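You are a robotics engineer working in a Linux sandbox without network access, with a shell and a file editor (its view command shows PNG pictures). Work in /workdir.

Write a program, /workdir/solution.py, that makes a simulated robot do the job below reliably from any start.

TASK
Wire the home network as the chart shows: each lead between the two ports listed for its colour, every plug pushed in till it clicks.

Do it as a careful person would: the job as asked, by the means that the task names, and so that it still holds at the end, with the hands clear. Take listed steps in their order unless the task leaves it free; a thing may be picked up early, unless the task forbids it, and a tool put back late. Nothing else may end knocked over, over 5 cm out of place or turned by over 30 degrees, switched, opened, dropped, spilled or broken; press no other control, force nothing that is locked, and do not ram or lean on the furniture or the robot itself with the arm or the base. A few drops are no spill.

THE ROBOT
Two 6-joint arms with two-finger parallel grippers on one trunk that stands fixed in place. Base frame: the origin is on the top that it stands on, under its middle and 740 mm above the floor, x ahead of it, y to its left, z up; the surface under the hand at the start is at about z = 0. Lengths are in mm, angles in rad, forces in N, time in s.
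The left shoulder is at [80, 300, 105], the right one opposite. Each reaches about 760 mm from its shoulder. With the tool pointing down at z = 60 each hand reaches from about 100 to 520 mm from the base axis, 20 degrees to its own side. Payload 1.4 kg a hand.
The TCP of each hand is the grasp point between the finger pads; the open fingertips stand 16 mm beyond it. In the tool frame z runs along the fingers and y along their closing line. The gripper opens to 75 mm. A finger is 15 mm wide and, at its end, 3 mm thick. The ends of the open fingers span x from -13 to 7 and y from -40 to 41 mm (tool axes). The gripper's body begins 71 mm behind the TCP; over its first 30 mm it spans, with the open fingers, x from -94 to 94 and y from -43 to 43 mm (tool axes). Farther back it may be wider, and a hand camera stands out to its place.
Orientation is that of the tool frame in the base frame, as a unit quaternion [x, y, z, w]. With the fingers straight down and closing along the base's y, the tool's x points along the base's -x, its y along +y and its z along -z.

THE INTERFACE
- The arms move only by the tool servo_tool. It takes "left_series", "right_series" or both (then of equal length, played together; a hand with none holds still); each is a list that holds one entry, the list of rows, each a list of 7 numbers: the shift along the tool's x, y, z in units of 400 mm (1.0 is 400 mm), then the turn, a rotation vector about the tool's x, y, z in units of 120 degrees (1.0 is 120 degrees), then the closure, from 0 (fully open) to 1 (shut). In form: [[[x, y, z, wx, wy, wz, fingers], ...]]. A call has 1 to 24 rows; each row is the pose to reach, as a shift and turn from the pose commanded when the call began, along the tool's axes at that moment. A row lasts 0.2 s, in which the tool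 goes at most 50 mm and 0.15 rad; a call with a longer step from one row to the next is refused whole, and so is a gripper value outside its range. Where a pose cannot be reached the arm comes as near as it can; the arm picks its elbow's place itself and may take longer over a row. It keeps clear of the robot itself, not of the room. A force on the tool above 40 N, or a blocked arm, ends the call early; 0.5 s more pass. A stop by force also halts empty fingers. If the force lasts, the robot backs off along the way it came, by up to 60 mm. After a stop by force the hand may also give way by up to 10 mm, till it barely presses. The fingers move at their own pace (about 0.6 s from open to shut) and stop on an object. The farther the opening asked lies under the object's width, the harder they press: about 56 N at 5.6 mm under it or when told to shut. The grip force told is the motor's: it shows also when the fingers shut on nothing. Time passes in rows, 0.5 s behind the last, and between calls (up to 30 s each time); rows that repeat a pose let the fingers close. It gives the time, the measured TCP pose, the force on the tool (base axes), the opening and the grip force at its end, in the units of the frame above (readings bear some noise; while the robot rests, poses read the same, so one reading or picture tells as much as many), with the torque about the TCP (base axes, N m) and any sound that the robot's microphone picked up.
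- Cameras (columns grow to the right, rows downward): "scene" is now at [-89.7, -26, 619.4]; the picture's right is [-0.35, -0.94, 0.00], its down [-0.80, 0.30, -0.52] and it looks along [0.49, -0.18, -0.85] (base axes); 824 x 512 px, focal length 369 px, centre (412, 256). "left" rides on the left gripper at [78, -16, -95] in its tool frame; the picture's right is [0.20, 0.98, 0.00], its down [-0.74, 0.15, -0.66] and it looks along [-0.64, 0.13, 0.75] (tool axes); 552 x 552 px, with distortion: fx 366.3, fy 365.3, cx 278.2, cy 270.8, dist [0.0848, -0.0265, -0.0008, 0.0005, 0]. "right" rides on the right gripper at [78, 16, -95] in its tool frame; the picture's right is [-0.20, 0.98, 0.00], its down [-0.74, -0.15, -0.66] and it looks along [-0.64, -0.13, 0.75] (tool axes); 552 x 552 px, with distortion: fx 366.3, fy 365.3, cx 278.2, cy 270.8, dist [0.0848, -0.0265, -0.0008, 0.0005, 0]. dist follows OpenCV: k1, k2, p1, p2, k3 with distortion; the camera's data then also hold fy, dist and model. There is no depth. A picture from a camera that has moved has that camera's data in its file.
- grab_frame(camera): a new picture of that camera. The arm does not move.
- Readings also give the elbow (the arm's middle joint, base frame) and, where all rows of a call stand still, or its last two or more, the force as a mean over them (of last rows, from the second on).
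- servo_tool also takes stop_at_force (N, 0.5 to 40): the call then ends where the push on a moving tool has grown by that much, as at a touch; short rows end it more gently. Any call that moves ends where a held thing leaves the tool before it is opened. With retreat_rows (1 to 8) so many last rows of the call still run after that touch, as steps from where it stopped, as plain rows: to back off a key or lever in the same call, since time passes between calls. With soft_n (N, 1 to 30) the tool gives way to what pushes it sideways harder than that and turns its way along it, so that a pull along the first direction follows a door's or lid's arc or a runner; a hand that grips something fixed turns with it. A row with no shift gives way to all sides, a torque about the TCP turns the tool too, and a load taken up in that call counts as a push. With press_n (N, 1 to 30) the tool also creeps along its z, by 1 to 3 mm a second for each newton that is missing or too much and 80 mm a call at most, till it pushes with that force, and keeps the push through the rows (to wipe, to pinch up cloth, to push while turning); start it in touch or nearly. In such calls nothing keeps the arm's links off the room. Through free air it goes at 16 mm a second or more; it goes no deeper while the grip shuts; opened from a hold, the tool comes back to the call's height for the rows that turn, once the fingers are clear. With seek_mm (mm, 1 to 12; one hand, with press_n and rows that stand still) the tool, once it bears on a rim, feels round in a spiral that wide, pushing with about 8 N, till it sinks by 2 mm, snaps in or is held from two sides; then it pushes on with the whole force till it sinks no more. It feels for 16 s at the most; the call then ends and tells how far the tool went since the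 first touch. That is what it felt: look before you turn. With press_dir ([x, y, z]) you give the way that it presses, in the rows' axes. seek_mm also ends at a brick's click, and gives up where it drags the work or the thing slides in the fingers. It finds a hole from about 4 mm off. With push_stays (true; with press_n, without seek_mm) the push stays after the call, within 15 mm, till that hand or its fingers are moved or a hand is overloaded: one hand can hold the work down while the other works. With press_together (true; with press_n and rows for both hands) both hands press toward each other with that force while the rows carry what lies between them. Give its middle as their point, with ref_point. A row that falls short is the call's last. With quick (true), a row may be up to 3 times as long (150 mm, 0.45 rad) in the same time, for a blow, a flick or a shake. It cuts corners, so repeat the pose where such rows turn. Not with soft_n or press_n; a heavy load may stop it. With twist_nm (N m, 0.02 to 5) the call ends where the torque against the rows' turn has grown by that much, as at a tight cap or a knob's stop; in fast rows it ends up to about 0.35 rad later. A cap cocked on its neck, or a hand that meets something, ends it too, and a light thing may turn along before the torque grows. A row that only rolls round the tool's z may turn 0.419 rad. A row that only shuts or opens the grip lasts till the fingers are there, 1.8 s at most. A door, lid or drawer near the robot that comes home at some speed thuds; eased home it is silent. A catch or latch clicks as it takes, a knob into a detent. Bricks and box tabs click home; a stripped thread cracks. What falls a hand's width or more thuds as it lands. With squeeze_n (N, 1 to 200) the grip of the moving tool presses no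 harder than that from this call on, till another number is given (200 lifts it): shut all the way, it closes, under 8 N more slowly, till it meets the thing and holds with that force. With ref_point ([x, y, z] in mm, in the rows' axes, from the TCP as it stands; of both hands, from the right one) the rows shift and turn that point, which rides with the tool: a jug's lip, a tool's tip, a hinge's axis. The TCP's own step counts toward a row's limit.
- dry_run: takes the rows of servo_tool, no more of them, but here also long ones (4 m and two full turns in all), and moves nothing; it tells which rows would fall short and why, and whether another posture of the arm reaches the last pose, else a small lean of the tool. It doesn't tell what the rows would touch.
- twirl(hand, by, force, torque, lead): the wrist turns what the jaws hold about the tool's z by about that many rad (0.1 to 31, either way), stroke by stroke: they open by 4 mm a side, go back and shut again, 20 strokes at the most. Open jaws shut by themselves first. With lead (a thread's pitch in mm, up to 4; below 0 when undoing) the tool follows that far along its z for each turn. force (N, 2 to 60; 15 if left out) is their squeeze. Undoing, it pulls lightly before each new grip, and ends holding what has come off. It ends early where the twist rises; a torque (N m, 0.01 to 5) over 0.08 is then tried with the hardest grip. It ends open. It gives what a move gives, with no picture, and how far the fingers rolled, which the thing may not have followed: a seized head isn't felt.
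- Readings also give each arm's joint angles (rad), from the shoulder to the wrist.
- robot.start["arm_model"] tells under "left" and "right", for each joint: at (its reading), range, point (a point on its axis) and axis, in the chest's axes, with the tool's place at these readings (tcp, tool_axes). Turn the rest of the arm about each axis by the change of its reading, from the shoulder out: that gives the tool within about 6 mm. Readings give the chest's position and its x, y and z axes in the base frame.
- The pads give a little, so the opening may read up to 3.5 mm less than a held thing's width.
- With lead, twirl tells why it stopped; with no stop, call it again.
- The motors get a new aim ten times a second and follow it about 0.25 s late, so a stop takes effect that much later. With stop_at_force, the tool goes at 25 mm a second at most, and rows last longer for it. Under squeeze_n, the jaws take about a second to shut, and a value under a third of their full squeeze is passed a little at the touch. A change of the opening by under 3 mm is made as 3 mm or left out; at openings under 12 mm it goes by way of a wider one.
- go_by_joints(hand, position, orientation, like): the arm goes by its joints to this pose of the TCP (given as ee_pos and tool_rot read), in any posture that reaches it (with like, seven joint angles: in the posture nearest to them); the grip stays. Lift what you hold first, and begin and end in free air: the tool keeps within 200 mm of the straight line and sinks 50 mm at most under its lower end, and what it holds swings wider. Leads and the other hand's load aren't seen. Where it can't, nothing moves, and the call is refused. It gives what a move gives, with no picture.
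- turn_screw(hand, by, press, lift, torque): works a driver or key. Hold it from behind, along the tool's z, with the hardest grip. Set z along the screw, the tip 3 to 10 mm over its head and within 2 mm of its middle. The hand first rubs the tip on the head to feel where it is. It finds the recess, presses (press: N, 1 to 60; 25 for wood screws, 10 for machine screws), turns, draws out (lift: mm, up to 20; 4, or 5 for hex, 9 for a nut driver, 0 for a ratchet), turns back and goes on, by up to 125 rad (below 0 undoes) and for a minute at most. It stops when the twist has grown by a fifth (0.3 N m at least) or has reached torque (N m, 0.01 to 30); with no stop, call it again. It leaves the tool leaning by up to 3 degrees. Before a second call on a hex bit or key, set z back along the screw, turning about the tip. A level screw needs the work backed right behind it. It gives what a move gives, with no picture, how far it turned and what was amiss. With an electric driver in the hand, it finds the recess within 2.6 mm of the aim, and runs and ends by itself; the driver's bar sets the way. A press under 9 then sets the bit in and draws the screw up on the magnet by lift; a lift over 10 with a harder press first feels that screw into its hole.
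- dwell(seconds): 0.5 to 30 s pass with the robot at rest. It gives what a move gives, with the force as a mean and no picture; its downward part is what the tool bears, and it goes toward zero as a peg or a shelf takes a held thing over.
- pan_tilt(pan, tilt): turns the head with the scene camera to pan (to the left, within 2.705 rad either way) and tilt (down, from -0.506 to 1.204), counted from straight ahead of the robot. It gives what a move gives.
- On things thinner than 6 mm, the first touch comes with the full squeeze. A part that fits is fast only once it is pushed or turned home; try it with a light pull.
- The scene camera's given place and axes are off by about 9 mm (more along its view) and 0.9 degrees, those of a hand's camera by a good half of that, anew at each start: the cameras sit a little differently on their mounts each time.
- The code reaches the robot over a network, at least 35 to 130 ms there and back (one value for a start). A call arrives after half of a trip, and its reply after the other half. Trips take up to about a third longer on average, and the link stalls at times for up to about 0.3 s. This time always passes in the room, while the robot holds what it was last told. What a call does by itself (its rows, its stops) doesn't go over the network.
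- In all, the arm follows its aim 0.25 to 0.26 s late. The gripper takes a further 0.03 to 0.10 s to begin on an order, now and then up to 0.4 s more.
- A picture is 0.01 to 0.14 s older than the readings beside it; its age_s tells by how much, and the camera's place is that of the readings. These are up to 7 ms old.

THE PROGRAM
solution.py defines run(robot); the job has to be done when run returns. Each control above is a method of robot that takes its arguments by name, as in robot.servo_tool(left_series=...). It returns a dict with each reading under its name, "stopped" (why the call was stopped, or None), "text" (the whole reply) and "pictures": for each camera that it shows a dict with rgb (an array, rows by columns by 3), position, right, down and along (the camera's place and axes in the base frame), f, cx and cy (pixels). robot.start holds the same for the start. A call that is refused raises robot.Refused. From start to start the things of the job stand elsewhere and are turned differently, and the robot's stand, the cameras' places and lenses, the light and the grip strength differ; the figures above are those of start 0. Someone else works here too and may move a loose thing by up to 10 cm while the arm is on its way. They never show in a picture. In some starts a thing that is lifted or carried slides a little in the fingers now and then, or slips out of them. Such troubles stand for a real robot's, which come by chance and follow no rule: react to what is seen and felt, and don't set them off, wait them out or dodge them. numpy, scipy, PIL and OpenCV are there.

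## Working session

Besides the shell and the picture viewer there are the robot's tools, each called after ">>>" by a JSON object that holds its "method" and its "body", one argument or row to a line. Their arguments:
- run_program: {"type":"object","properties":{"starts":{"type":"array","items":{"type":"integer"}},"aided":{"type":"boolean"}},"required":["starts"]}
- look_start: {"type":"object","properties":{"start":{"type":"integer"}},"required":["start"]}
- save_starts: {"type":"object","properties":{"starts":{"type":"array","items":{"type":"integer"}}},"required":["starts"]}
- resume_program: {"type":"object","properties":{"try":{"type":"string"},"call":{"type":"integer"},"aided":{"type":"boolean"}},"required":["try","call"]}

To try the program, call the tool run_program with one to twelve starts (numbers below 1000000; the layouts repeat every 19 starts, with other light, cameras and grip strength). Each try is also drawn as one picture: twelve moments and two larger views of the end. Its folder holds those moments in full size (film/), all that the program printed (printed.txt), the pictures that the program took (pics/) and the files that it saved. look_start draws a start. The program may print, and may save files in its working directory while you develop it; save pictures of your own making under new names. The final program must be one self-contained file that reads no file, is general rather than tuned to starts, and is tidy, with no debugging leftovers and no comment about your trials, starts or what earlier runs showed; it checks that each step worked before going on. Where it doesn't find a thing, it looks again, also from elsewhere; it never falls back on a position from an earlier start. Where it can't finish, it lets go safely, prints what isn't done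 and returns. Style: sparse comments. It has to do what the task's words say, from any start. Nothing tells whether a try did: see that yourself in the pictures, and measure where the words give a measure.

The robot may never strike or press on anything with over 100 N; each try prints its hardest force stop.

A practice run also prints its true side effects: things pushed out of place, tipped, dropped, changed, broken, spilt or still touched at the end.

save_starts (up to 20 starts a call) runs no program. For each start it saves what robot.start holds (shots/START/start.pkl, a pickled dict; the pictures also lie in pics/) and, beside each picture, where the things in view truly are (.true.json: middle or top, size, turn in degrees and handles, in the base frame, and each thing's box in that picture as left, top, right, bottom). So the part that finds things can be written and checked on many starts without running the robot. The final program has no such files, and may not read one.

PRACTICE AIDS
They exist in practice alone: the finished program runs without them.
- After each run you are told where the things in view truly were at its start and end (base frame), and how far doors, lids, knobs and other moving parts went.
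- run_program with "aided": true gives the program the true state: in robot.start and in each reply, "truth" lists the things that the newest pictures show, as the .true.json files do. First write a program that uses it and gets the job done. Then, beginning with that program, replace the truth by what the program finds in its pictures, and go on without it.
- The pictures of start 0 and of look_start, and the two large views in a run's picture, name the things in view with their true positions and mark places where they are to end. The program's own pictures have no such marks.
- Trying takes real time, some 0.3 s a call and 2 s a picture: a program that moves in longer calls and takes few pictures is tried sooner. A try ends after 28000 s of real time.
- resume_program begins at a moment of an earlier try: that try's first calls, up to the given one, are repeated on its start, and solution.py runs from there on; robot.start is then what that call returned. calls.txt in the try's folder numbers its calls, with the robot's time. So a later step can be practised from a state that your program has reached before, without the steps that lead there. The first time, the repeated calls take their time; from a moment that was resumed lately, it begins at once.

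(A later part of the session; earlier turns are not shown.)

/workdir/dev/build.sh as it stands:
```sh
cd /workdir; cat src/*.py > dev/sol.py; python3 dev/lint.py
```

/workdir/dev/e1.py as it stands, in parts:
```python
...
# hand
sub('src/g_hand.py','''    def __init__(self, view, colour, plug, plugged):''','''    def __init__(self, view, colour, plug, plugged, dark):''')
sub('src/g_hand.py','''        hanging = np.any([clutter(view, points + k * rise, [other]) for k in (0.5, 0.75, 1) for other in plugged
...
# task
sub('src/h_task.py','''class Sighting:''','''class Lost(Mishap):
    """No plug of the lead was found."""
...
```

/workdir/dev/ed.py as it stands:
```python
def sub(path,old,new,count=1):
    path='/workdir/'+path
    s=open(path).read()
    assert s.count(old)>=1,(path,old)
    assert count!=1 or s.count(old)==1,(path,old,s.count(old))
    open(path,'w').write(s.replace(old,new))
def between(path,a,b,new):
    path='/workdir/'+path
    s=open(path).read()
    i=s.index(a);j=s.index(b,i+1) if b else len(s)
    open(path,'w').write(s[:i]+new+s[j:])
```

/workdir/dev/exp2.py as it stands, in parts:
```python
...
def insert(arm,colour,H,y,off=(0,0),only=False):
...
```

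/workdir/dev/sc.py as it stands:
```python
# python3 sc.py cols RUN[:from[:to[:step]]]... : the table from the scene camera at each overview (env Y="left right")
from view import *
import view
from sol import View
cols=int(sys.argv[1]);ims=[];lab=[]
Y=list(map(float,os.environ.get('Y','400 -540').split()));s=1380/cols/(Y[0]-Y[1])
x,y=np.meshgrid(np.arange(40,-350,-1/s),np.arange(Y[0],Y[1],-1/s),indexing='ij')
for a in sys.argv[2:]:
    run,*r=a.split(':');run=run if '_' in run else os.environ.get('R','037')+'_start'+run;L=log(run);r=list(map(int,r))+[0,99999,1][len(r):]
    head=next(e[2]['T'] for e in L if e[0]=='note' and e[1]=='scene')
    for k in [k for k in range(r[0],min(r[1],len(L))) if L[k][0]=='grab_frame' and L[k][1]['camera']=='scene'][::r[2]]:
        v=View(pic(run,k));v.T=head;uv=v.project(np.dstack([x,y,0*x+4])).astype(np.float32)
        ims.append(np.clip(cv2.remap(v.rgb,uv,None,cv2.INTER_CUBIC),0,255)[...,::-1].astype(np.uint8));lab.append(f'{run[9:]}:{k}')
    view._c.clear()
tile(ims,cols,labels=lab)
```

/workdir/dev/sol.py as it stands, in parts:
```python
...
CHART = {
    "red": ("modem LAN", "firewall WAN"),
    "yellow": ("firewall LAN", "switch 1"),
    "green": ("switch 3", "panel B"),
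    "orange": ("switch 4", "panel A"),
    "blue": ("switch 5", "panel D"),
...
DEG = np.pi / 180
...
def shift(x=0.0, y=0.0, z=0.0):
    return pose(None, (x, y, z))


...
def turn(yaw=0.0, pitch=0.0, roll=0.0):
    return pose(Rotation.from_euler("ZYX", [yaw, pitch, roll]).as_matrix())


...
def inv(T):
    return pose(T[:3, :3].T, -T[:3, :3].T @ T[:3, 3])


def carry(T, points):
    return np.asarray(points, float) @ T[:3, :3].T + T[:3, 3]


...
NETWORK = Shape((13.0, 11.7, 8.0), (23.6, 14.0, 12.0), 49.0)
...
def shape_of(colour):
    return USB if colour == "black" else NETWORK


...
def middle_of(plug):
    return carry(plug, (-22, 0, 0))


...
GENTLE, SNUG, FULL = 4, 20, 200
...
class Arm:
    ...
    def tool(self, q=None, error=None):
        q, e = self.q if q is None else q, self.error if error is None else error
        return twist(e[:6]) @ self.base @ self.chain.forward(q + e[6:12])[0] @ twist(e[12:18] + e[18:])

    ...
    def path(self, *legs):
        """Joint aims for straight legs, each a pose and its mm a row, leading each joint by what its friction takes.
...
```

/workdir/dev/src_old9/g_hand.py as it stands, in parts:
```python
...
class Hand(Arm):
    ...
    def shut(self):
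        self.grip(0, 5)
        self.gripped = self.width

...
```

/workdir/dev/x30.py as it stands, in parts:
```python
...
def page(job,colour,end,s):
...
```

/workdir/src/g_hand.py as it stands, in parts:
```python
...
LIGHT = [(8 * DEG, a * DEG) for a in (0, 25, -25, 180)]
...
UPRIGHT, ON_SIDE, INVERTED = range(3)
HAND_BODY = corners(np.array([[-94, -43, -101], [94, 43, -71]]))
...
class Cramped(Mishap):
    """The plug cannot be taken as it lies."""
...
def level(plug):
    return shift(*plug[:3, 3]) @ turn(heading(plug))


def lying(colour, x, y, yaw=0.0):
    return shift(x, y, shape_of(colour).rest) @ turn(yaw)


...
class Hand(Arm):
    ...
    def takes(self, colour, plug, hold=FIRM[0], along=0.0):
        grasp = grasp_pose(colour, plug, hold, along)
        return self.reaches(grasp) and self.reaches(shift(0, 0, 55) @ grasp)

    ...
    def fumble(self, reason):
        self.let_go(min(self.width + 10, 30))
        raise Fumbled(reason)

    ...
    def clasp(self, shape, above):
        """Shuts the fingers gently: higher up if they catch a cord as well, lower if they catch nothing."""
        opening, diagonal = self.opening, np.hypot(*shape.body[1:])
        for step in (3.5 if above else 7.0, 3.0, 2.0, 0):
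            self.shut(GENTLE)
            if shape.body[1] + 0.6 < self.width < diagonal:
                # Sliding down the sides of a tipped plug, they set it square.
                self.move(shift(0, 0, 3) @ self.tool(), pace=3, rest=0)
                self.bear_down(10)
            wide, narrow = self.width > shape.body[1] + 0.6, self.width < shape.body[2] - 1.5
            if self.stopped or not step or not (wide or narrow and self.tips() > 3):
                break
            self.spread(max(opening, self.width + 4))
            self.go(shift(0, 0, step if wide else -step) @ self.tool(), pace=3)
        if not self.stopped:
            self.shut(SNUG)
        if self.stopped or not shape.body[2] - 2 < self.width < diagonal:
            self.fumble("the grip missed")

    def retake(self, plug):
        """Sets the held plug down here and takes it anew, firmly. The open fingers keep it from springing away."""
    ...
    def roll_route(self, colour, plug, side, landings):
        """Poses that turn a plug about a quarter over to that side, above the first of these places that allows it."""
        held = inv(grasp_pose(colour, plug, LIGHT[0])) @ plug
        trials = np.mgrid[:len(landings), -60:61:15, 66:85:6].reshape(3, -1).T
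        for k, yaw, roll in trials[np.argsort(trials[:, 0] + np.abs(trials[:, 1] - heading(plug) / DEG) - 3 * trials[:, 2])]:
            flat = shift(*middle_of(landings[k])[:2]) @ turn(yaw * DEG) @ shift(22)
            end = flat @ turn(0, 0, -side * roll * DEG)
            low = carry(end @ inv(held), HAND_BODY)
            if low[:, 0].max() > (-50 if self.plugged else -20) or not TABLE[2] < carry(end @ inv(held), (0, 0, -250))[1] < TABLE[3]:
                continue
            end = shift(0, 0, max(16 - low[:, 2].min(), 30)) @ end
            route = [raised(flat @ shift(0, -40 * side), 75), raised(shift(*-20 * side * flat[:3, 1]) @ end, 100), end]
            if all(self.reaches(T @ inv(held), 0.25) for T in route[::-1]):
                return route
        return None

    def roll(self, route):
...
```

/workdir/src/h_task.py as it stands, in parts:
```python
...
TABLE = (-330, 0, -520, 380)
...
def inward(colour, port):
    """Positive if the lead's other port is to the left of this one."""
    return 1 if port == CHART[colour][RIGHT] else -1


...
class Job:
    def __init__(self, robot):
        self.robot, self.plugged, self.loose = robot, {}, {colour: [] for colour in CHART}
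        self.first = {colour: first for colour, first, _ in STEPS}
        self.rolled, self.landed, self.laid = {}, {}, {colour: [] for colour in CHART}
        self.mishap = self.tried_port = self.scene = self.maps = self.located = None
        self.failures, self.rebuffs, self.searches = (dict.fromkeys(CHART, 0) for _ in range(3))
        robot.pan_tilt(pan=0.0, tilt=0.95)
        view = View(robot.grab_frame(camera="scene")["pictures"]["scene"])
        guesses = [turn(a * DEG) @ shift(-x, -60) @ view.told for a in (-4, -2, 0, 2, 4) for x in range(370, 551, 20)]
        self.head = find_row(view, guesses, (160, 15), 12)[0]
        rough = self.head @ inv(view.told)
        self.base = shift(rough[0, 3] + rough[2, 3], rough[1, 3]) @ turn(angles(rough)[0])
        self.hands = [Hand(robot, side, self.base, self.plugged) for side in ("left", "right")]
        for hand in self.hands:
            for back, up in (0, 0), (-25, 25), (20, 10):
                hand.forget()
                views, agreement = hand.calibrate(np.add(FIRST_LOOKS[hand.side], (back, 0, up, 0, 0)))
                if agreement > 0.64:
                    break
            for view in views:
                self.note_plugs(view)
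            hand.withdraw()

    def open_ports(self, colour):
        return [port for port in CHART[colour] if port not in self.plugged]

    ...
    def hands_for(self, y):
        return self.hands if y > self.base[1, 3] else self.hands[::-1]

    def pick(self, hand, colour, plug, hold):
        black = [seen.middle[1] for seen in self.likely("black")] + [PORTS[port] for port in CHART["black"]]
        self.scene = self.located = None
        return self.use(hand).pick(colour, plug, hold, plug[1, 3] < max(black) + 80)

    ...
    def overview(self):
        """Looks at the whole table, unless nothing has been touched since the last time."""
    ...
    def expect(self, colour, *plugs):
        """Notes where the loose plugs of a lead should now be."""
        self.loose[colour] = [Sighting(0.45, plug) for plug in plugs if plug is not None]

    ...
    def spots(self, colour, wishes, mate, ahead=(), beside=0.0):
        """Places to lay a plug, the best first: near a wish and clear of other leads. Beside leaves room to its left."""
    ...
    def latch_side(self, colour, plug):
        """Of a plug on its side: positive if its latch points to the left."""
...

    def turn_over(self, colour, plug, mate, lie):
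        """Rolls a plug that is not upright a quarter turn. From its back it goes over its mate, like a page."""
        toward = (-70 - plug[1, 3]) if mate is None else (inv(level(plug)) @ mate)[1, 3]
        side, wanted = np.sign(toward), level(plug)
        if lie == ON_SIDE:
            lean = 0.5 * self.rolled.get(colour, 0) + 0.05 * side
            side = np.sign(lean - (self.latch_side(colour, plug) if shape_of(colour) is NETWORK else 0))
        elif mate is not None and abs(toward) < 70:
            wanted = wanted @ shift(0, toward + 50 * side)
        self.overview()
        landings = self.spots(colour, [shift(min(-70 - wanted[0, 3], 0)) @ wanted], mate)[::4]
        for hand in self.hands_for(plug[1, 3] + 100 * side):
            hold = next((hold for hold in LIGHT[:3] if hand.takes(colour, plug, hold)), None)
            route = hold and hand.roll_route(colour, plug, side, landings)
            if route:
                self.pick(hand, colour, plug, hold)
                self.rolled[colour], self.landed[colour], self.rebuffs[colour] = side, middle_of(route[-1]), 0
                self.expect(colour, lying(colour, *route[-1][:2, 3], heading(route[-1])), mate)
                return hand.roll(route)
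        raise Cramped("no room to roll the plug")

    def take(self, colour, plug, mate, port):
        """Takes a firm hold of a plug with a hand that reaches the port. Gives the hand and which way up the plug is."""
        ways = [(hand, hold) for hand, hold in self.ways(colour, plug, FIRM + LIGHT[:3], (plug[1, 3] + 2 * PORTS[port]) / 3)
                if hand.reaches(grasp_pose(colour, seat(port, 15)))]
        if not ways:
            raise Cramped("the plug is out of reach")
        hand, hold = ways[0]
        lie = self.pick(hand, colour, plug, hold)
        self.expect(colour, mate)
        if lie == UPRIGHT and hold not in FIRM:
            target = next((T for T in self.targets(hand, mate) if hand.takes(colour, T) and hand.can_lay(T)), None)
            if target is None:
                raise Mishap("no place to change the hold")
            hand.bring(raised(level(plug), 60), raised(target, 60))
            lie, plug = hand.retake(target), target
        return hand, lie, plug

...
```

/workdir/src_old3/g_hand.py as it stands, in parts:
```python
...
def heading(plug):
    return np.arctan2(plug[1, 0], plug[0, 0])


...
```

```bash
cd /workdir && cat src/d_plugs.py; sed -n 1,60p src/a_geom.py
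```

```text
# ---------------------------------------------------------------- plugs in a picture

TABLE_COLOUR = np.array([130, 163, 188], np.float32)
# Each lead's hue, how far it may be off (degrees), and its least saturation.
HUES = {
    "red": (0, 13, 0.45), "orange": (28, 12, 0.42), "yellow": (54, 14, 0.38), "green": (135, 25, 0.35),
    "teal": (182, 14, 0.48), "blue": (219, 16, 0.56), "purple": (272, 24, 0.33), "pink": (326, 21, 0.17),
}


class Shape:
    """A plug's nose and body, each as length, width and height, and its length with the boot."""

    def __init__(self, nose, body, length):
        self.nose, self.body, self.length = np.array(nose), np.array(body), length
        self.back = -nose[0] - body[0]
        self.nose_box = np.array([[-nose[0], -nose[1] / 2, -nose[2] / 2], [0, nose[1] / 2, nose[2] / 2]])
        self.body_box = np.array([[self.back, -body[1] / 2, -body[2] / 2], [-nose[0], body[1] / 2, body[2] / 2]])
        self.boot_box = np.array([[-length - 20, -4.0, -3.6], [self.back - 0.5, 4.0, 3.6]])
        self.rest = body[2] / 2


NETWORK = Shape((13.0, 11.7, 8.0), (23.6, 14.0, 12.0), 49.0)
USB = Shape((8.1, 11.8, 4.5), (23.7, 15.8, 8.9), 45.0)
NOSE, BODY, GLEAM = range(3)
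LYING = (4, 4, 2.5, 0.06, 0.04, 0.15)
FINE = (4, 3, 2, 1.5)


def shape_of(colour):
    return USB if colour == "black" else NETWORK


def ramp(value, low, high):
    return np.clip((value - low) / (high - low), 0, 1)


def balance(view):
    """Finds the gains that give the table its known colour, and each pixel's brightness against its surroundings."""
    v, u = np.mgrid[10:view.size[1]:8, 10:view.size[0]:8].reshape(2, -1)
    spot = view.on_plane(np.c_[u, v], 0)
    rgb = view.rgb[v, u]
    ratio = rgb[:, 2] / (rgb[:, 0] + 1)
    table = ((spot[:, 0] < -5) & (spot[:, 0] > -400) & (spot[:, 1] > -500) & (spot[:, 1] < 420) & (view.hidden[v, u] == 0)
             & (ratio > 1.12) & (ratio < 2.1) & (rgb[:, 1] > 55))
    view.gain = TABLE_COLOUR / np.median(rgb[table], 0) if table.sum() > 30 else np.ones(3, np.float32)
    light = np.minimum(view.rgb[..., 2] * view.gain[2], 195).astype(np.float32)
    size = 71 if view.on_hand else 17
    around = cv2.morphologyEx(cv2.blur(light, (3, 3)), cv2.MORPH_CLOSE, np.ones((size, size), np.uint8))
    view.shade = (light / (around + 1)).astype(np.float32)


def tones(view, uv):
    """Hue, saturation, brightness and shade, with the table's colour as the standard."""
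    full = 253 * view.gain.min()
    rgb = np.minimum(sample(view.rgb, uv) * view.gain, full).astype(np.float32)
    # Glaring pink has more red than the picture holds.
    rgb[..., 0] += np.clip(2 * (rgb[..., 2] - rgb[..., 1]), 0, 45) * ramp(rgb[..., 0] / full, 0.97, 0.995)
    hsv = cv2.cvtColor(rgb.reshape(1, -1, 3), cv2.COLOR_RGB2HSV).reshape(rgb.shape)
    return (*np.moveaxis(hsv, -1, 0), sample(view.shade, uv))


def like_lead(colour, tone, shaded=False):
    """How much a tone is that of a lead. In the shade, the table's light shifts the hues that are far from its own."""
    hue, saturation, value, shade = tone
    if colour == "black":
        return ramp(shade, 0.6, 0.46) * ramp(saturation * value, 32, 22) * ramp(value, 125, 100)
    middle, spread, least = HUES[colour]
    if shaded:
        spread = np.clip(0.42 * abs((middle - 25) % 360 - 180), spread, 2.6 * spread)
    off = np.abs((hue - middle + 180) % 360 - 180)
    return ramp(off, spread + 3, spread - 3) * ramp(saturation, least - 0.06, least + 0.06) * ramp(value, 30, 50)


def like_nose(tone):
    _, saturation, value, _ = tone
    return ramp(saturation, 0.27, 0.17) * ramp(value, 100, 140) * (1 - like_lead("pink", tone))


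def behind(points, eye, box):
    with np.errstate(divide="ignore", invalid="ignore"):
        a, b = (box[:, None] - points) / (eye - points)
    return np.maximum(np.minimum(a, b).max(1), 0) < np.maximum(a, b).min(1)


def box_outline(box, eye, radius, kind):
    """The silhouette of a box with rounded edges, seen from eye."""
    o = Outline()
    low, high = box[0] + radius, box[1] - radius
    for a in range(3):
        b, c = (a + 1) % 3, (a + 2) % 3
        for sb in (-1, 1):
            for sc in (-1, 1):
                start = low.copy()
                start[b], start[c] = (high if sb > 0 else low)[b], (high if sc > 0 else low)[c]
                if ((eye - start)[b] * sb > 0) == ((eye - start)[c] * sc > 0):
                    continue
                out = unit(np.cross(np.eye(3)[a], eye - start))
                out *= np.sign(out[b] * sb + out[c] * sc)
                span = np.eye(3)[a] * (high - low)
                o.line(start + radius * out, start + radius * out + span, out, kind, 10 if a == 0 else 8 if a == 1 else 5)
    return o.array()


def plug_outline(shape, T):
    eye = inv(T)[:3, 3]
    body = box_outline(shape.body_box, eye, 1.0, BODY)
    body = body[~behind(body[:, :3], eye, shape.boot_box)]
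    if shape is NETWORK:
        nose = box_outline(shape.nose_box, eye, 0.0, NOSE)
        latch = (body[:, 0] > -shape.nose[0] - 1.5) & (np.abs(body[:, 1]) < 3) & (body[:, 2] > 0)
        return np.vstack([nose[~behind(nose[:, :3], eye, shape.body_box + [[-0.5], [0.5]])], body[~latch]])
    # A black side that is seen at a low angle mirrors the table, and the top's rear edge gleams.
    _, wide, high = shape.body_box[1]
    low = (np.abs(body[:, 3]) > 0.9) & (body[:, 2] < 0) & (abs(eye[1]) < 0.4 * np.linalg.norm(eye))
    body[low, 2], body[low, 10] = high - 1.2, 0.9
    gleam = Outline()
    gleam.line((shape.back + 0.4, -wide, high - 0.2), (shape.back + 0.4, wide, high - 0.2), (1, 0, 1), GLEAM, 8, 0.7)
    return np.vstack([body, gleam.array()]) if eye[0] < shape.back else body


def plug_response(colour):
    def respond(view, uv, kind):
        rgb = sample(view.rgb, uv) * view.gain
        if colour == "black":
            light = np.log(rgb.mean(-1) + 20)
            ridge = smooth(light) - np.maximum(np.roll(smooth(light), 5, 1), np.roll(smooth(light), -5, 1))
            dark = np.roll(smooth(light), 4, 1) < np.percentile(light, 15) + 0.35
            return np.where((kind == BODY)[:, None], slope(light) * dark / 0.025, ridge / 0.04)
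        change = slope(rgb)
        tone = tones(view, uv)
        lead, nose = like_lead(colour, tone, True), like_nose(tone)
        body = np.linalg.norm(change, axis=-1) * (smooth(np.roll(lead, 4, 1) * (1 - np.roll(lead, -4, 1))) > 0.25)
        tip = -change.sum(-1) / 1.7 * (smooth(np.roll(nose, 4, 1)) > 0.25)
        return np.where((kind == BODY)[:, None], body, tip) / 6

    return respond


def smooth(values):
    return gaussian_filter1d(values, 1.5, axis=1, mode="nearest")


def fit_plug(view, colour, start, prior, sigma, reaches, search=0):
    """Refines a plug's pose in the view's frame. Gives the pose, its information and which edge points fit."""
    shape, respond, back = shape_of(colour), plug_response(colour), inv(view.T)
    T = back @ start
    if search:
        T = best_shift(view, T, plug_outline(shape, T), respond, search)
    T, info, _, good = fit_outline(view, T, lambda T: plug_outline(shape, T), respond, back @ prior, sigma, reaches,
                                   shift(-22))
    return view.T @ T, info, good


def grounded(view, colour, plug, floor=0.0):
    """One picture tells a plug's distance poorly. Where it seems to be about on the table or under it, it is on it."""
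    rest = floor + shape_of(colour).rest
    if middle_of(plug)[2] > rest + 1.5:
        return plug
    nose, rear = view.on_plane(view.project(carry(plug, [(-4, 0, 0), (-40, 0, 0)])), rest)
    return shift(*view.on_plane(view.project(middle_of(plug)), rest)[0]) @ turn(np.arctan2(*(nose - rear)[1::-1])) @ shift(22)


def fit_lying(view, colour, plug):
    """Fits a loose plug near this pose. Cords may prop up its rear, its nose or all of it, or tip it over."""
    shape = shape_of(colour)
    plug, _, good = fit_plug(view, colour, plug, plug, LYING, (6,) + FINE, 18)
    best = (1.15 * good.sum(), plug, good)
    lies = [(0, 6, 0), (10, 2.5, 0), (20, 6, 0), (10, 8, 0), (-10, 3, 0), (30, 9, 0), (0, 13, 0)]
    lies += [(0, 4, 45), (0, 4, -45)] + [(0, 4, 90)] * (shape is USB)
    for pitch, rise, roll in lies if good.sum() < 0.8 * len(good) else []:
        middle = view.on_plane(view.project(middle_of(plug)), shape.rest + rise)[0]
        T = shift(*middle) @ turn(heading(plug), pitch * DEG, roll * DEG) @ shift(22)
        T, _, good = fit_plug(view, colour, T, T, LYING, (6,) + FINE, 24)
        best = max(best, (good.sum() / (1.1 if roll else 1), T @ turn(0, 0, -roll * DEG), good), key=lambda fit: fit[0])
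    return grounded(view, colour, best[1]), best[2]


def plug_probes(shape):
    """Spots in and around a lying plug: its body, boot and nose, and the space beside them and ahead."""
    def grid(xs, ys, z):
        return np.array([(x, y, z) for x in xs for y in ys], float)

    nose, wide = shape.nose[0], shape.body[1] / 2
    return [grid(np.linspace(shape.back + 2, -nose - 2, 5), (2.2 - wide, 0, wide - 2.2), 1),
            grid(np.linspace(-shape.length - 3, shape.back - 4, 5), (0,), 0),
            grid(np.linspace(-0.55 * nose, -1.5, 3), (-3, 0, 3), 1.5),
            grid(np.linspace(shape.back + 2, -2, 6), (-wide - 4.5, wide + 4.5), 0),
            grid(shape.back - np.array([7, 10, 13]), (-7, 7), 0),
            grid((5, 8, 11), (-2, 0, 2), 0)]


def plug_scores(view, colour, spots):
    """How much a plug seems to lie at each of these (x, y, z, yaw) of its nose."""
    means = []
    c, s = np.cos(spots[:, 3:]), np.sin(spots[:, 3:])
    for k, p in enumerate(plug_probes(shape_of(colour))):
        points = spots[:, None, :3] + np.dstack([c * p[:, 0] - s * p[:, 1], s * p[:, 0] + c * p[:, 1], 0 * c + p[:, 2]])
        uv = view.project(points)
        tone, seen = tones(view, uv), view.shows(uv)
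        lead, white = like_lead(colour, tone), like_nose(tone) * (colour != "black")
        like = lead if k < 2 else white if k == 2 else 1 - np.maximum(lead, 0.6 * white)
        if colour == "black" and k:
            eye = view.T[:3, 3]
            seen &= (points[..., 0] - eye[0]) * eye[2] / (eye[2] - points[..., 2]) + eye[0] < -3
        means.append(np.where(seen, like, 0.3 if k < 3 else 0.8).mean(1) * (k != 1 or points[..., 0].max(1) < -4))
    body, boot, nose, beside, neck, ahead = means
    if colour == "black":
        return body ** 2 * (0.05 + 0.95 * boot) * (0.2 + 0.8 * beside) * (0.4 + 0.6 * neck) * (0.2 + 0.8 * ahead ** 2)
    return body * (0.1 + 0.9 * nose) * (0.55 + 0.45 * boot) * (0.25 + 0.75 * beside) * (0.7 + 0.3 * neck) * (0.7 + 0.3 * ahead)


def find_plugs(view, colour, area, thorough):
    """The plugs of a colour that lie in an area (x from, x to, y from, y to), each with its score."""
    shape, least = shape_of(colour), (0.45 if colour == "black" else 0.22) * (0.65 if thorough else 1)
    x, y = np.meshgrid(np.arange(area[0], min(area[1], -4), 1.5), np.arange(area[2], area[3], 1.5), indexing="ij")
    if min(x.shape) < 3:
        return []
    uv = view.project(np.dstack([x, y, 0 * x + shape.rest]))
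    lead = (like_lead(colour, tones(view, uv)) * view.shows(uv)).astype(np.float32)
    thick = cv2.GaussianBlur(lead, (0, 0), 3.5)
    rough = []
    for _ in range(24 if thorough else 12):
        _, top, _, (j, i) = cv2.minMaxLoc(thick)
        if top < 0.42:
            break
        cv2.circle(thick, (j, i), 7, 0, -1)
        best = np.array([x[i, j], y[i, j], 0.0])
        for steps in [(np.arange(-6, 7, 3), np.arange(-6, 7, 3), np.arange(-180, 180, 12) * DEG),
                      (np.arange(-2, 3), np.arange(-2, 3), np.arange(-9, 10, 3) * DEG)]:
            trials = best + np.array(np.meshgrid(*steps)).reshape(3, -1).T
            reach = shape.nose[0] + shape.body[0] / 2
            spots = np.c_[trials[:, 0] + reach * np.cos(trials[:, 2]), trials[:, 1] + reach * np.sin(trials[:, 2]),
                          np.full(len(trials), shape.rest), trials[:, 2]]
            scores = plug_scores(view, colour, spots)
            near = scores >= 0.98 * scores.max()
            k = scores.argmax()
            near &= np.abs(trials[:, 2] - trials[k, 2]) < 0.4
            best, spot = trials[near].mean(0), spots[near].mean(0)
        if scores[k] > least and spot[0] < 8 and (shape is NETWORK or best[0] < -14):
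            rough.append((scores[k], shift(*spot[:3]) @ turn(spot[3])))
    if not view.on_hand:
        return distinct([(score / 2, T) for score, T in rough], 11)
    found = []
    for score, T in distinct(rough, 2):
        fitted, _, good = fit_plug(view, colour, T, T, LYING, FINE, 5)
        sure = ramp(good.sum() / max(len(good), 36), 0.35, 0.75)
        found.append((score ** 0.5 * (0.2 + 0.8 * sure), fitted if sure > 0.3 else T))
        if thorough and sure < 0.9 and len(found) < 10:
            fitted, good = fit_lying(view, colour, T)
            score = plug_scores(view, colour, np.array([[*fitted[:3, 3], heading(fitted)]]))[0]
            found.append((score ** 0.5 * ramp(good.sum() / max(len(good), 36), 0.25, 0.72), fitted))
    return distinct(found, 11)


def distinct(found, gap):
    kept = []
    for score, T in sorted(found, key=lambda pair: -pair[0]):
        if all(np.linalg.norm(middle_of(T) - middle_of(other)) > gap for _, other in kept):
            kept.append((score, T))
    return kept


def grid_on(plug, xs, ys, z):
    x, y = np.meshgrid(xs, ys, indexing="ij")
    return carry(plug, np.dstack([x, y, 0 * x + z]))


def latch_up(view, plug):
    """Above 1 where a latch shows on top, as a bump in the body's front edge and as a short bar behind that."""
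    x, y = np.arange(-32, -5, 0.25), np.arange(-6, 6.1, 0.25)
    rgb = np.log(sample(view.rgb, view.project(grid_on(plug, x, y, NETWORK.rest))) + 20)
    light = rgb.max(-1)
    paling = gaussian_filter1d(gaussian_filter1d(rgb.min(-1) - light / 2, 2, axis=0, order=1), 2, axis=1)
    weight = np.maximum(paling, 0) ** 3 * (np.abs(x + 13) < 3.5)[:, None] + 1e-15
    front = x @ weight / weight.sum(0)
    ridge = (gaussian_filter1d(light, 2, axis=0) - gaussian_filter1d(light, 8, axis=0))[np.abs(x + 24.2) < 2.2]
    middles = np.array([-0.75, -0.25, 0.25, 0.75])[:, None]
    inner, outer = np.abs(y - middles) < 1.4, np.abs(np.abs(y - middles) - 3.7) < 0.7
    contrast = inner / inner.sum(1)[:, None] - outer / outer.sum(1)[:, None]
    return np.clip((contrast @ front).max() / 0.55, 0, 2) + min(np.abs(contrast @ ridge.T).max() / 0.07, 2)


def latch_aside(view, plug):
    """Above 0 where the latch's long edge shows on a face that is seen askance."""
    x, y = np.arange(-34, -13, 0.25), np.arange(-6, 6.1, 0.2)
    light = np.log(sample(view.rgb, view.project(grid_on(plug, x, y, NETWORK.rest))).max(-1) + 20)
    step = light[np.abs(x + 19) < 4.2].mean(0) - light[np.abs(x + 30.5) < 3.6].mean(0)
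    ridge = gaussian_filter1d(step, 1.5) - gaussian_filter1d(step, 6)
    return min(np.abs(ridge[np.abs(y) < 3.5]).max() / 0.015, 3) - 1


def shortfall(view, colour, port):
    """How far the plug in a port is from home: 0 if that cannot be made out, None if no plug is there."""
    shape = shape_of(colour)
    starts = [seat(port, shape.nose[0] - short) for short in (0, 3, 6)]
    fits = [fit_plug(view, colour, T, T, (4, 0.7, 0.5, 0.01, 0.02, 0.03), FINE) for T in starts]
    plug, _, good = max(fits, key=lambda fit: fit[2].sum())
    uv = view.project(carry(plug, plug_probes(shape)[0]))
    if (view.shows(uv) & (like_lead(colour, tones(view, uv)) < 0.3)).mean() > 0.75:
        return None
    return shape.nose[0] - plug[0, 3] if good.sum() > 18 else 0.0


def heading(plug):
    return np.arctan2(plug[1, 0], plug[0, 0])


def middle_of(plug):
    return carry(plug, (-22, 0, 0))


def seat(port, depth):
    """A plug's pose at this depth in a port."""
    return shift(depth, PORTS[port], PORT_Z + 0.4)


def corners(box):
    return np.array([(x, y, z) for x in box[:, 0] for y in box[:, 1] for z in box[:, 2]])


def hide_plug(view, colour, plug):
    shape = shape_of(colour)
    for box in (shape.body_box, shape.boot_box):
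        view.hide(carry(inv(view.T) @ plug, corners(box)))


def clutter(view, points, colours):
    """Whether a lead of these colours shows at each of these points."""
    uv = view.project(points)
    tone = tones(view, uv)
    like = [like_nose(tone) if colour == "white" else like_lead(colour, tone) for colour in colours]
    return (np.max(like, 0) > 0.5) & view.shows(uv)


def disc(radius):
    return cv2.getStructuringElement(cv2.MORPH_ELLIPSE, (2 * radius + 1,) * 2)
"""Wires the home network: nine leads, each between the two ports that the chart lists.

Lengths are in mm. Poses are 4x4 matrices. The row frame stands on the table under the middle
of the switch's face: x into the devices, y to the left, z up. A plug's frame is at the tip of
its nose: x the way it points, z toward its latch.
"""
from contextlib import contextmanager, suppress

import cv2
import numpy as np
from scipy.ndimage import gaussian_filter1d
from scipy.spatial.transform import Rotation

CHART = {
    "red": ("modem LAN", "firewall WAN"),
    "yellow": ("firewall LAN", "switch 1"),
    "green": ("switch 3", "panel B"),
    "orange": ("switch 4", "panel A"),
    "blue": ("switch 5", "panel D"),
    "pink": ("switch 6", "panel E"),
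    "purple": ("switch 7", "panel C"),
    "teal": ("switch 8", "server LAN"),
    "black": ("server USB", "backup USB"),
}

# The equipment: each port's y, and each device's left and right y, height and colour.
PORTS = {
    "modem LAN": 289.8, "firewall WAN": 215.4, "firewall LAN": 179.1,
    **{f"switch {i + 1}": 109.2 - 31.2 * i for i in range(8)},
    **{f"panel {c}": -173.0 - 31.2 * i for i, c in enumerate("ABCDE")},
    "server LAN": -360.8, "server USB": -397.1, "backup USB": -467.8,
}
DEVICES = {
    "modem": (322.8, 256.0, 54.4, (215, 215, 215)),
    "firewall": (245.9, 147.9, 54.4, (190, 35, 35)),
    "switch": (137.7, -138.0, 54.3, (30, 70, 160)),
    "panel": (-148.3, -322.6, 54.3, (30, 30, 32)),
    "server": (-332.9, -425.0, 83.2, (115, 120, 128)),
    "backup": (-435.6, -499.0, 54.1, (200, 200, 205)),
}
PORT_Z = 27.5
PORT_FRAME = (18.7, 16.8)
PORT_HOLE = {False: (13.0, 9.0), True: (13.1, 5.5)}

DEG = np.pi / 180


def unit(v):
    v = np.asarray(v, float)
    return v / np.maximum(np.linalg.norm(v, axis=-1, keepdims=True), 1e-12)


def pose(rot=None, pos=(0, 0, 0)):
    T = np.eye(4)
    if rot is not None:
        T[:3, :3] = rot
    T[:3, 3] = pos
    return T
```

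```bash
cd /workdir/dev && R=040 Y="330 -120" python3 sc.py 4 3:0:800:1
```

```text
(no output)
```

View /workdir/v/m.png

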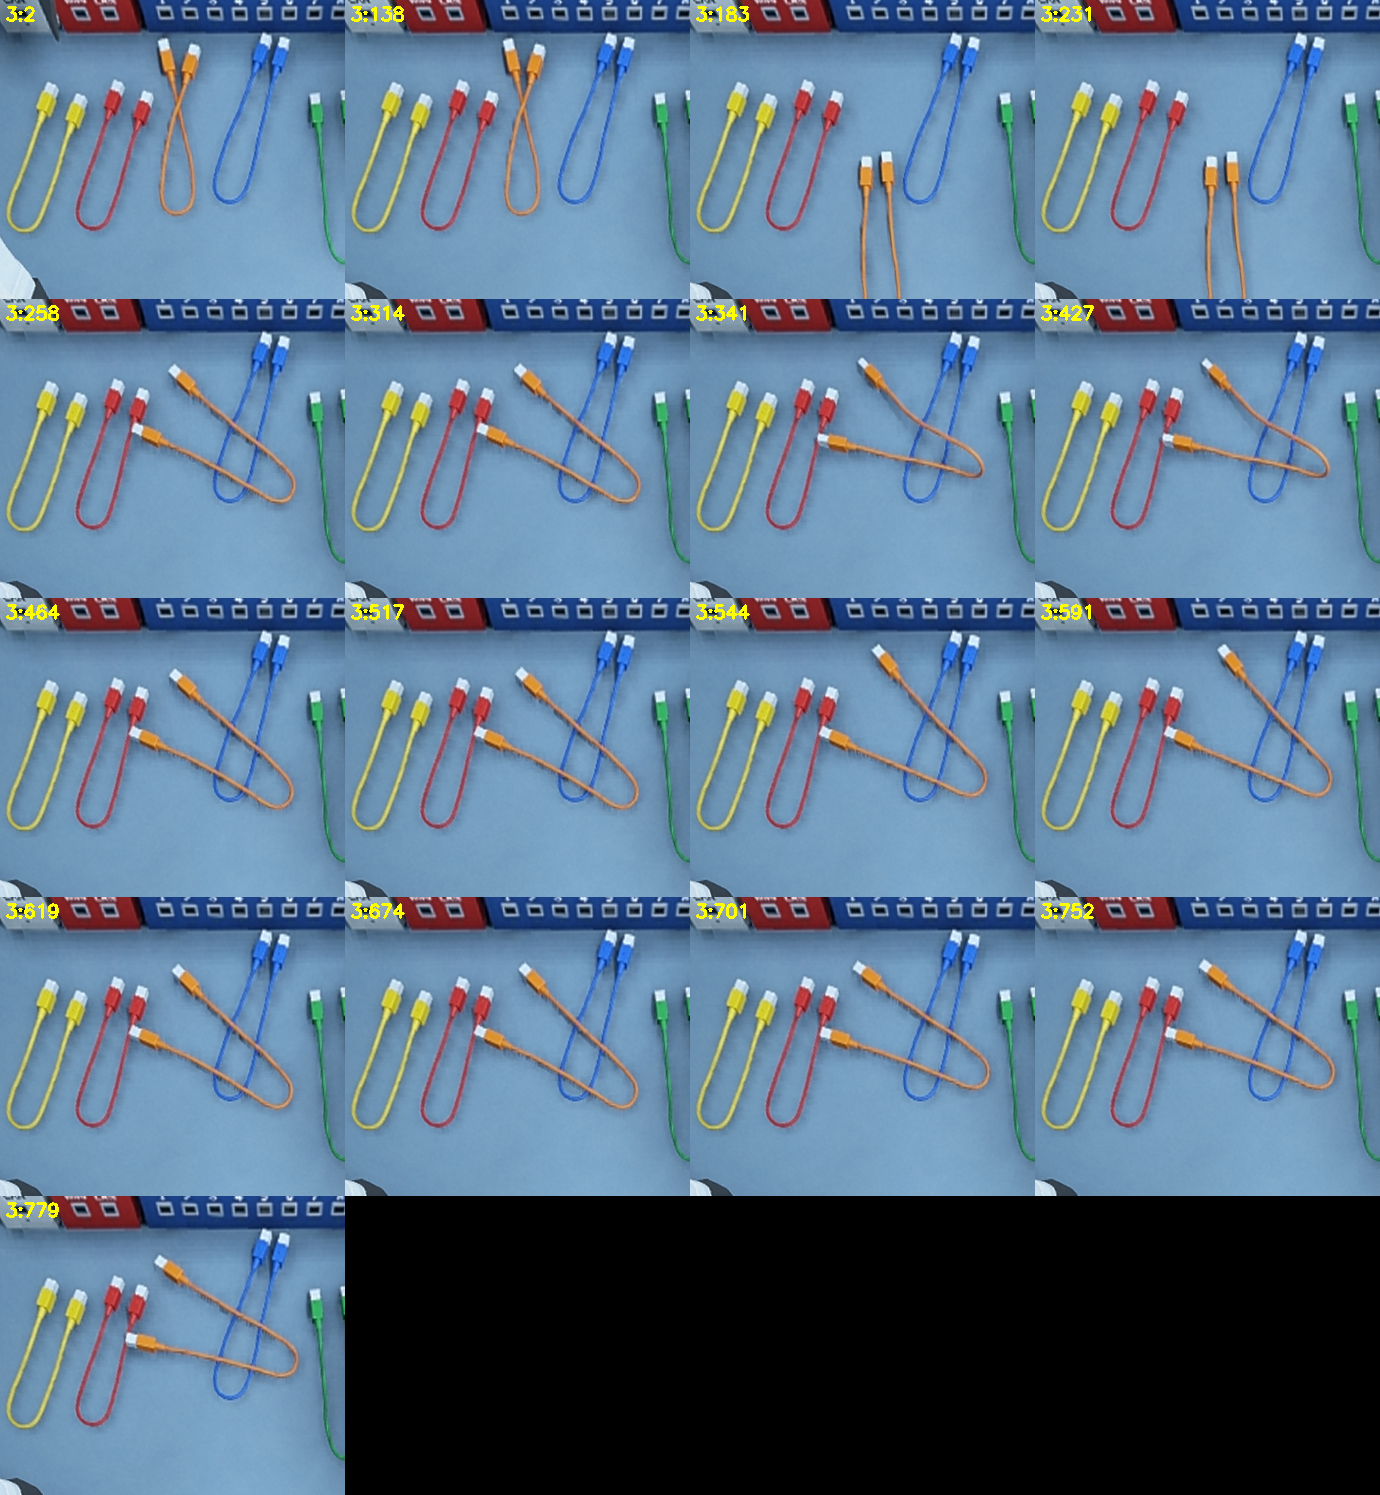

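```bash
cd /workdir/dev && R=040 Y="340 -360" python3 sc.py 3 8:100:900:1 13:100:900:1
```

```text
(no output)
```

View /workdir/v/m.png

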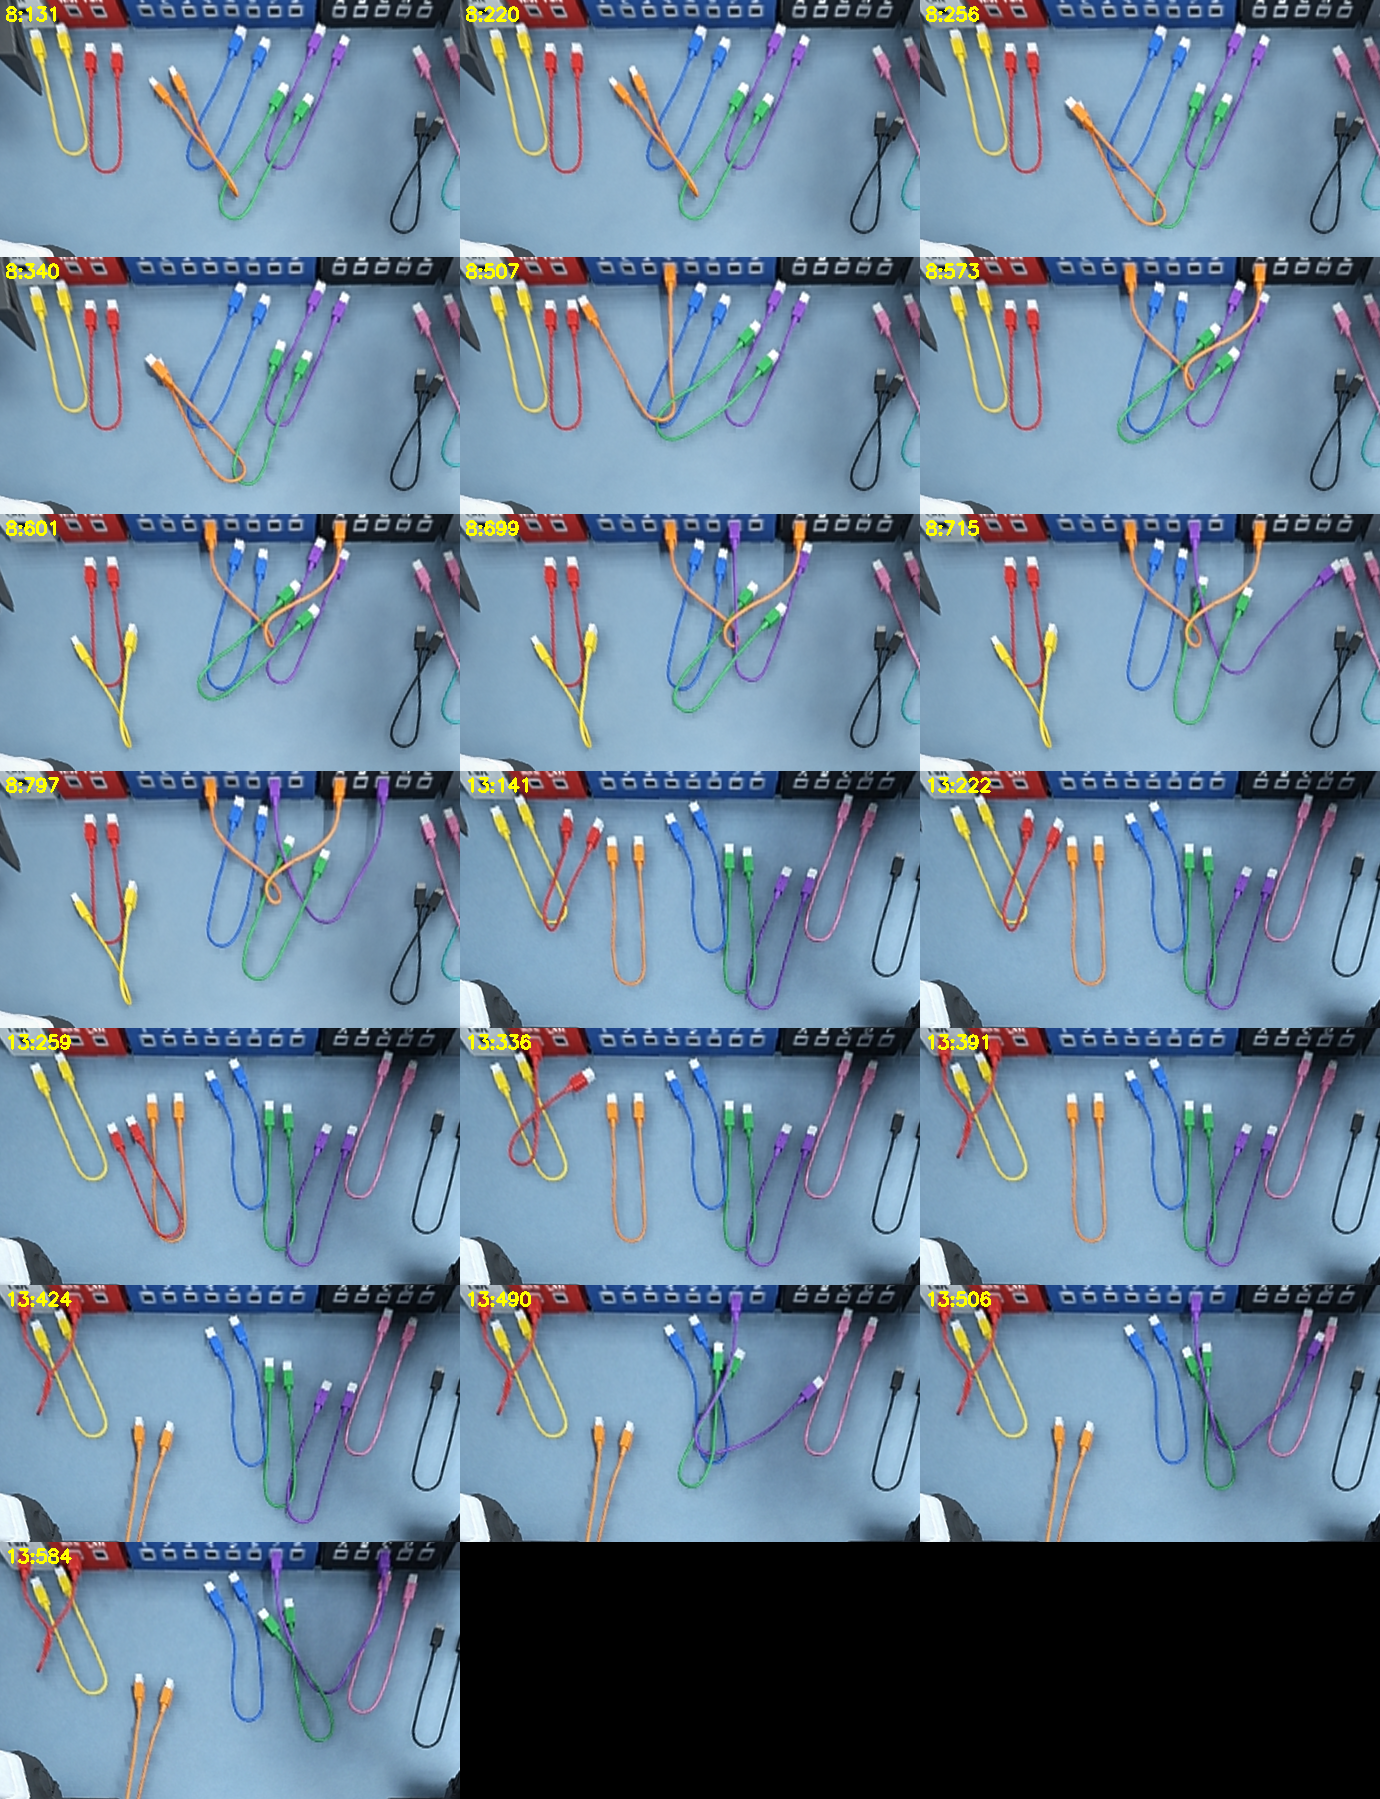

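```bash
cd /workdir && cat dev/ed.py && cat > tmp/p1.py <<'EOF'
import sys; sys.path.insert(0,'/workdir/dev')
from ed import *
between('src/h_task.py','    def turn_over(self','    def take(self','''    def rolls(self, colour, plug, mate, lie):
        """Ways to right a plug, each the one to take, the other, the side to roll it to and where it should land."""
        if mate is None:
            side = -inward(colour, self.open_ports(colour)[0]) * (-1) ** (self.turns[colour] // 2)
        else:
            side = np.sign((middle_of(mate) - middle_of(plug)) @ (plug + mate)[:3, 1])
        if lie == ON_SIDE:
            lean = 0.5 * self.rolled.get(colour, 0) + 0.05 * side
            side = np.sign(lean - (self.latch_side(colour, plug) if shape_of(colour) is NETWORK else 0))
        if lie == ON_SIDE or mate is None:
            return [(plug, mate, side, level(plug) @ shift(0, aside * side)) for aside in (60, 0, -60)]
        ways = [(a, b, way, level(b) @ shift(-10, 70 * way)) for a, b, way in ((plug, mate, side), (mate, plug, -side))]
        return ways[::-1] if (side * heading(plug + mate) > 20 * DEG) != (self.turns[colour] % 4 > 1) else ways

    def turn_over(self, colour, plug, mate, lie):
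        """Rolls a plug that is not upright a quarter turn. From its back it goes over its mate, like a page."""
        ways = self.rolls(colour, plug, mate, lie)
        self.overview()
        for plug, mate, side, wish in ways:
            wish = shift(min(-70 - wish[0, 3], 0)) @ wish
            # A lead that is pushed ahead folds aside.
            landings = [T for T in self.spots(colour, [wish], None)[:30] if ((inv(wish) @ T)[:2, 3] * (1, -side) < 25).all()]
            for hand in self.hands_for(plug[1, 3] + 100 * side):
                hold = next((hold for hold in LIGHT[:3] if hand.takes(colour, plug, hold)), None)
                route = hold and hand.roll_route(colour, plug, side, landings)
                if route:
                    self.pick(hand, colour, plug, hold)
                    self.rolled[colour], self.landed[colour], self.rebuffs[colour] = side, middle_of(route[-1]), 0
                    self.turns[colour] += 1
                    self.expect(colour, lying(colour, *route[-1][:2, 3], heading(route[-1])), mate)
                    return hand.roll(route)
        raise Cramped("no room to roll the plug")

''')
sub('src/h_task.py','self.failures, self.rebuffs, self.searches = (dict.fromkeys(CHART, 0) for _ in range(3))','self.failures, self.rebuffs, self.searches, self.turns = (dict.fromkeys(CHART, 0) for _ in range(4))')
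sub('src/g_hand.py','''            low = carry(end @ inv(held), HAND_BODY)
            if low[:, 0].max() > (-50 if self.plugged else -20) or not TABLE[2] < carry(end @ inv(held), (0, 0, -250))[1] < TABLE[3]:''','''            low, wrist = carry(end @ inv(held), HAND_BODY), carry(end @ inv(held), (0, 0, -250))
            if low[:, 0].max() > (-50 if self.plugged else -20) or not TABLE[2] < wrist[1] < TABLE[3]:''')
sub('src/g_hand.py','''            self.fumble("the grip missed")
        self.held = inv(self.tool()) @ lying''','''            self.fumble("the grip missed")
        self.shut(SNUG)
        self.held = inv(self.tool()) @ lying''')
EOF
python3 tmp/p1.py && sh dev/build.sh && grep -n "def turn_over" -A3 src/h_task.py | head; grep -n "def take" src/h_task.py
```

```text
def sub(path,old,new,count=1):
    path='/workdir/'+path
    s=open(path).read()
    assert s.count(old)>=1,(path,old)
    assert count!=1 or s.count(old)==1,(path,old,s.count(old))
    open(path,'w').write(s.replace(old,new))
def between(path,a,b,new):
    path='/workdir/'+path
    s=open(path).read()
    i=s.index(a);j=s.index(b,i+1) if b else len(s)
    open(path,'w').write(s[:i]+new+s[j:])
405:    def turn_over(self, colour, plug, mate, lie):
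406-        """Rolls a plug that is not upright a quarter turn. From its back it goes over its mate, like a page."""
407-        ways = self.rolls(colour, plug, mate, lie)
408-        self.overview()
424:    def take(self, colour, plug, mate, port):
```

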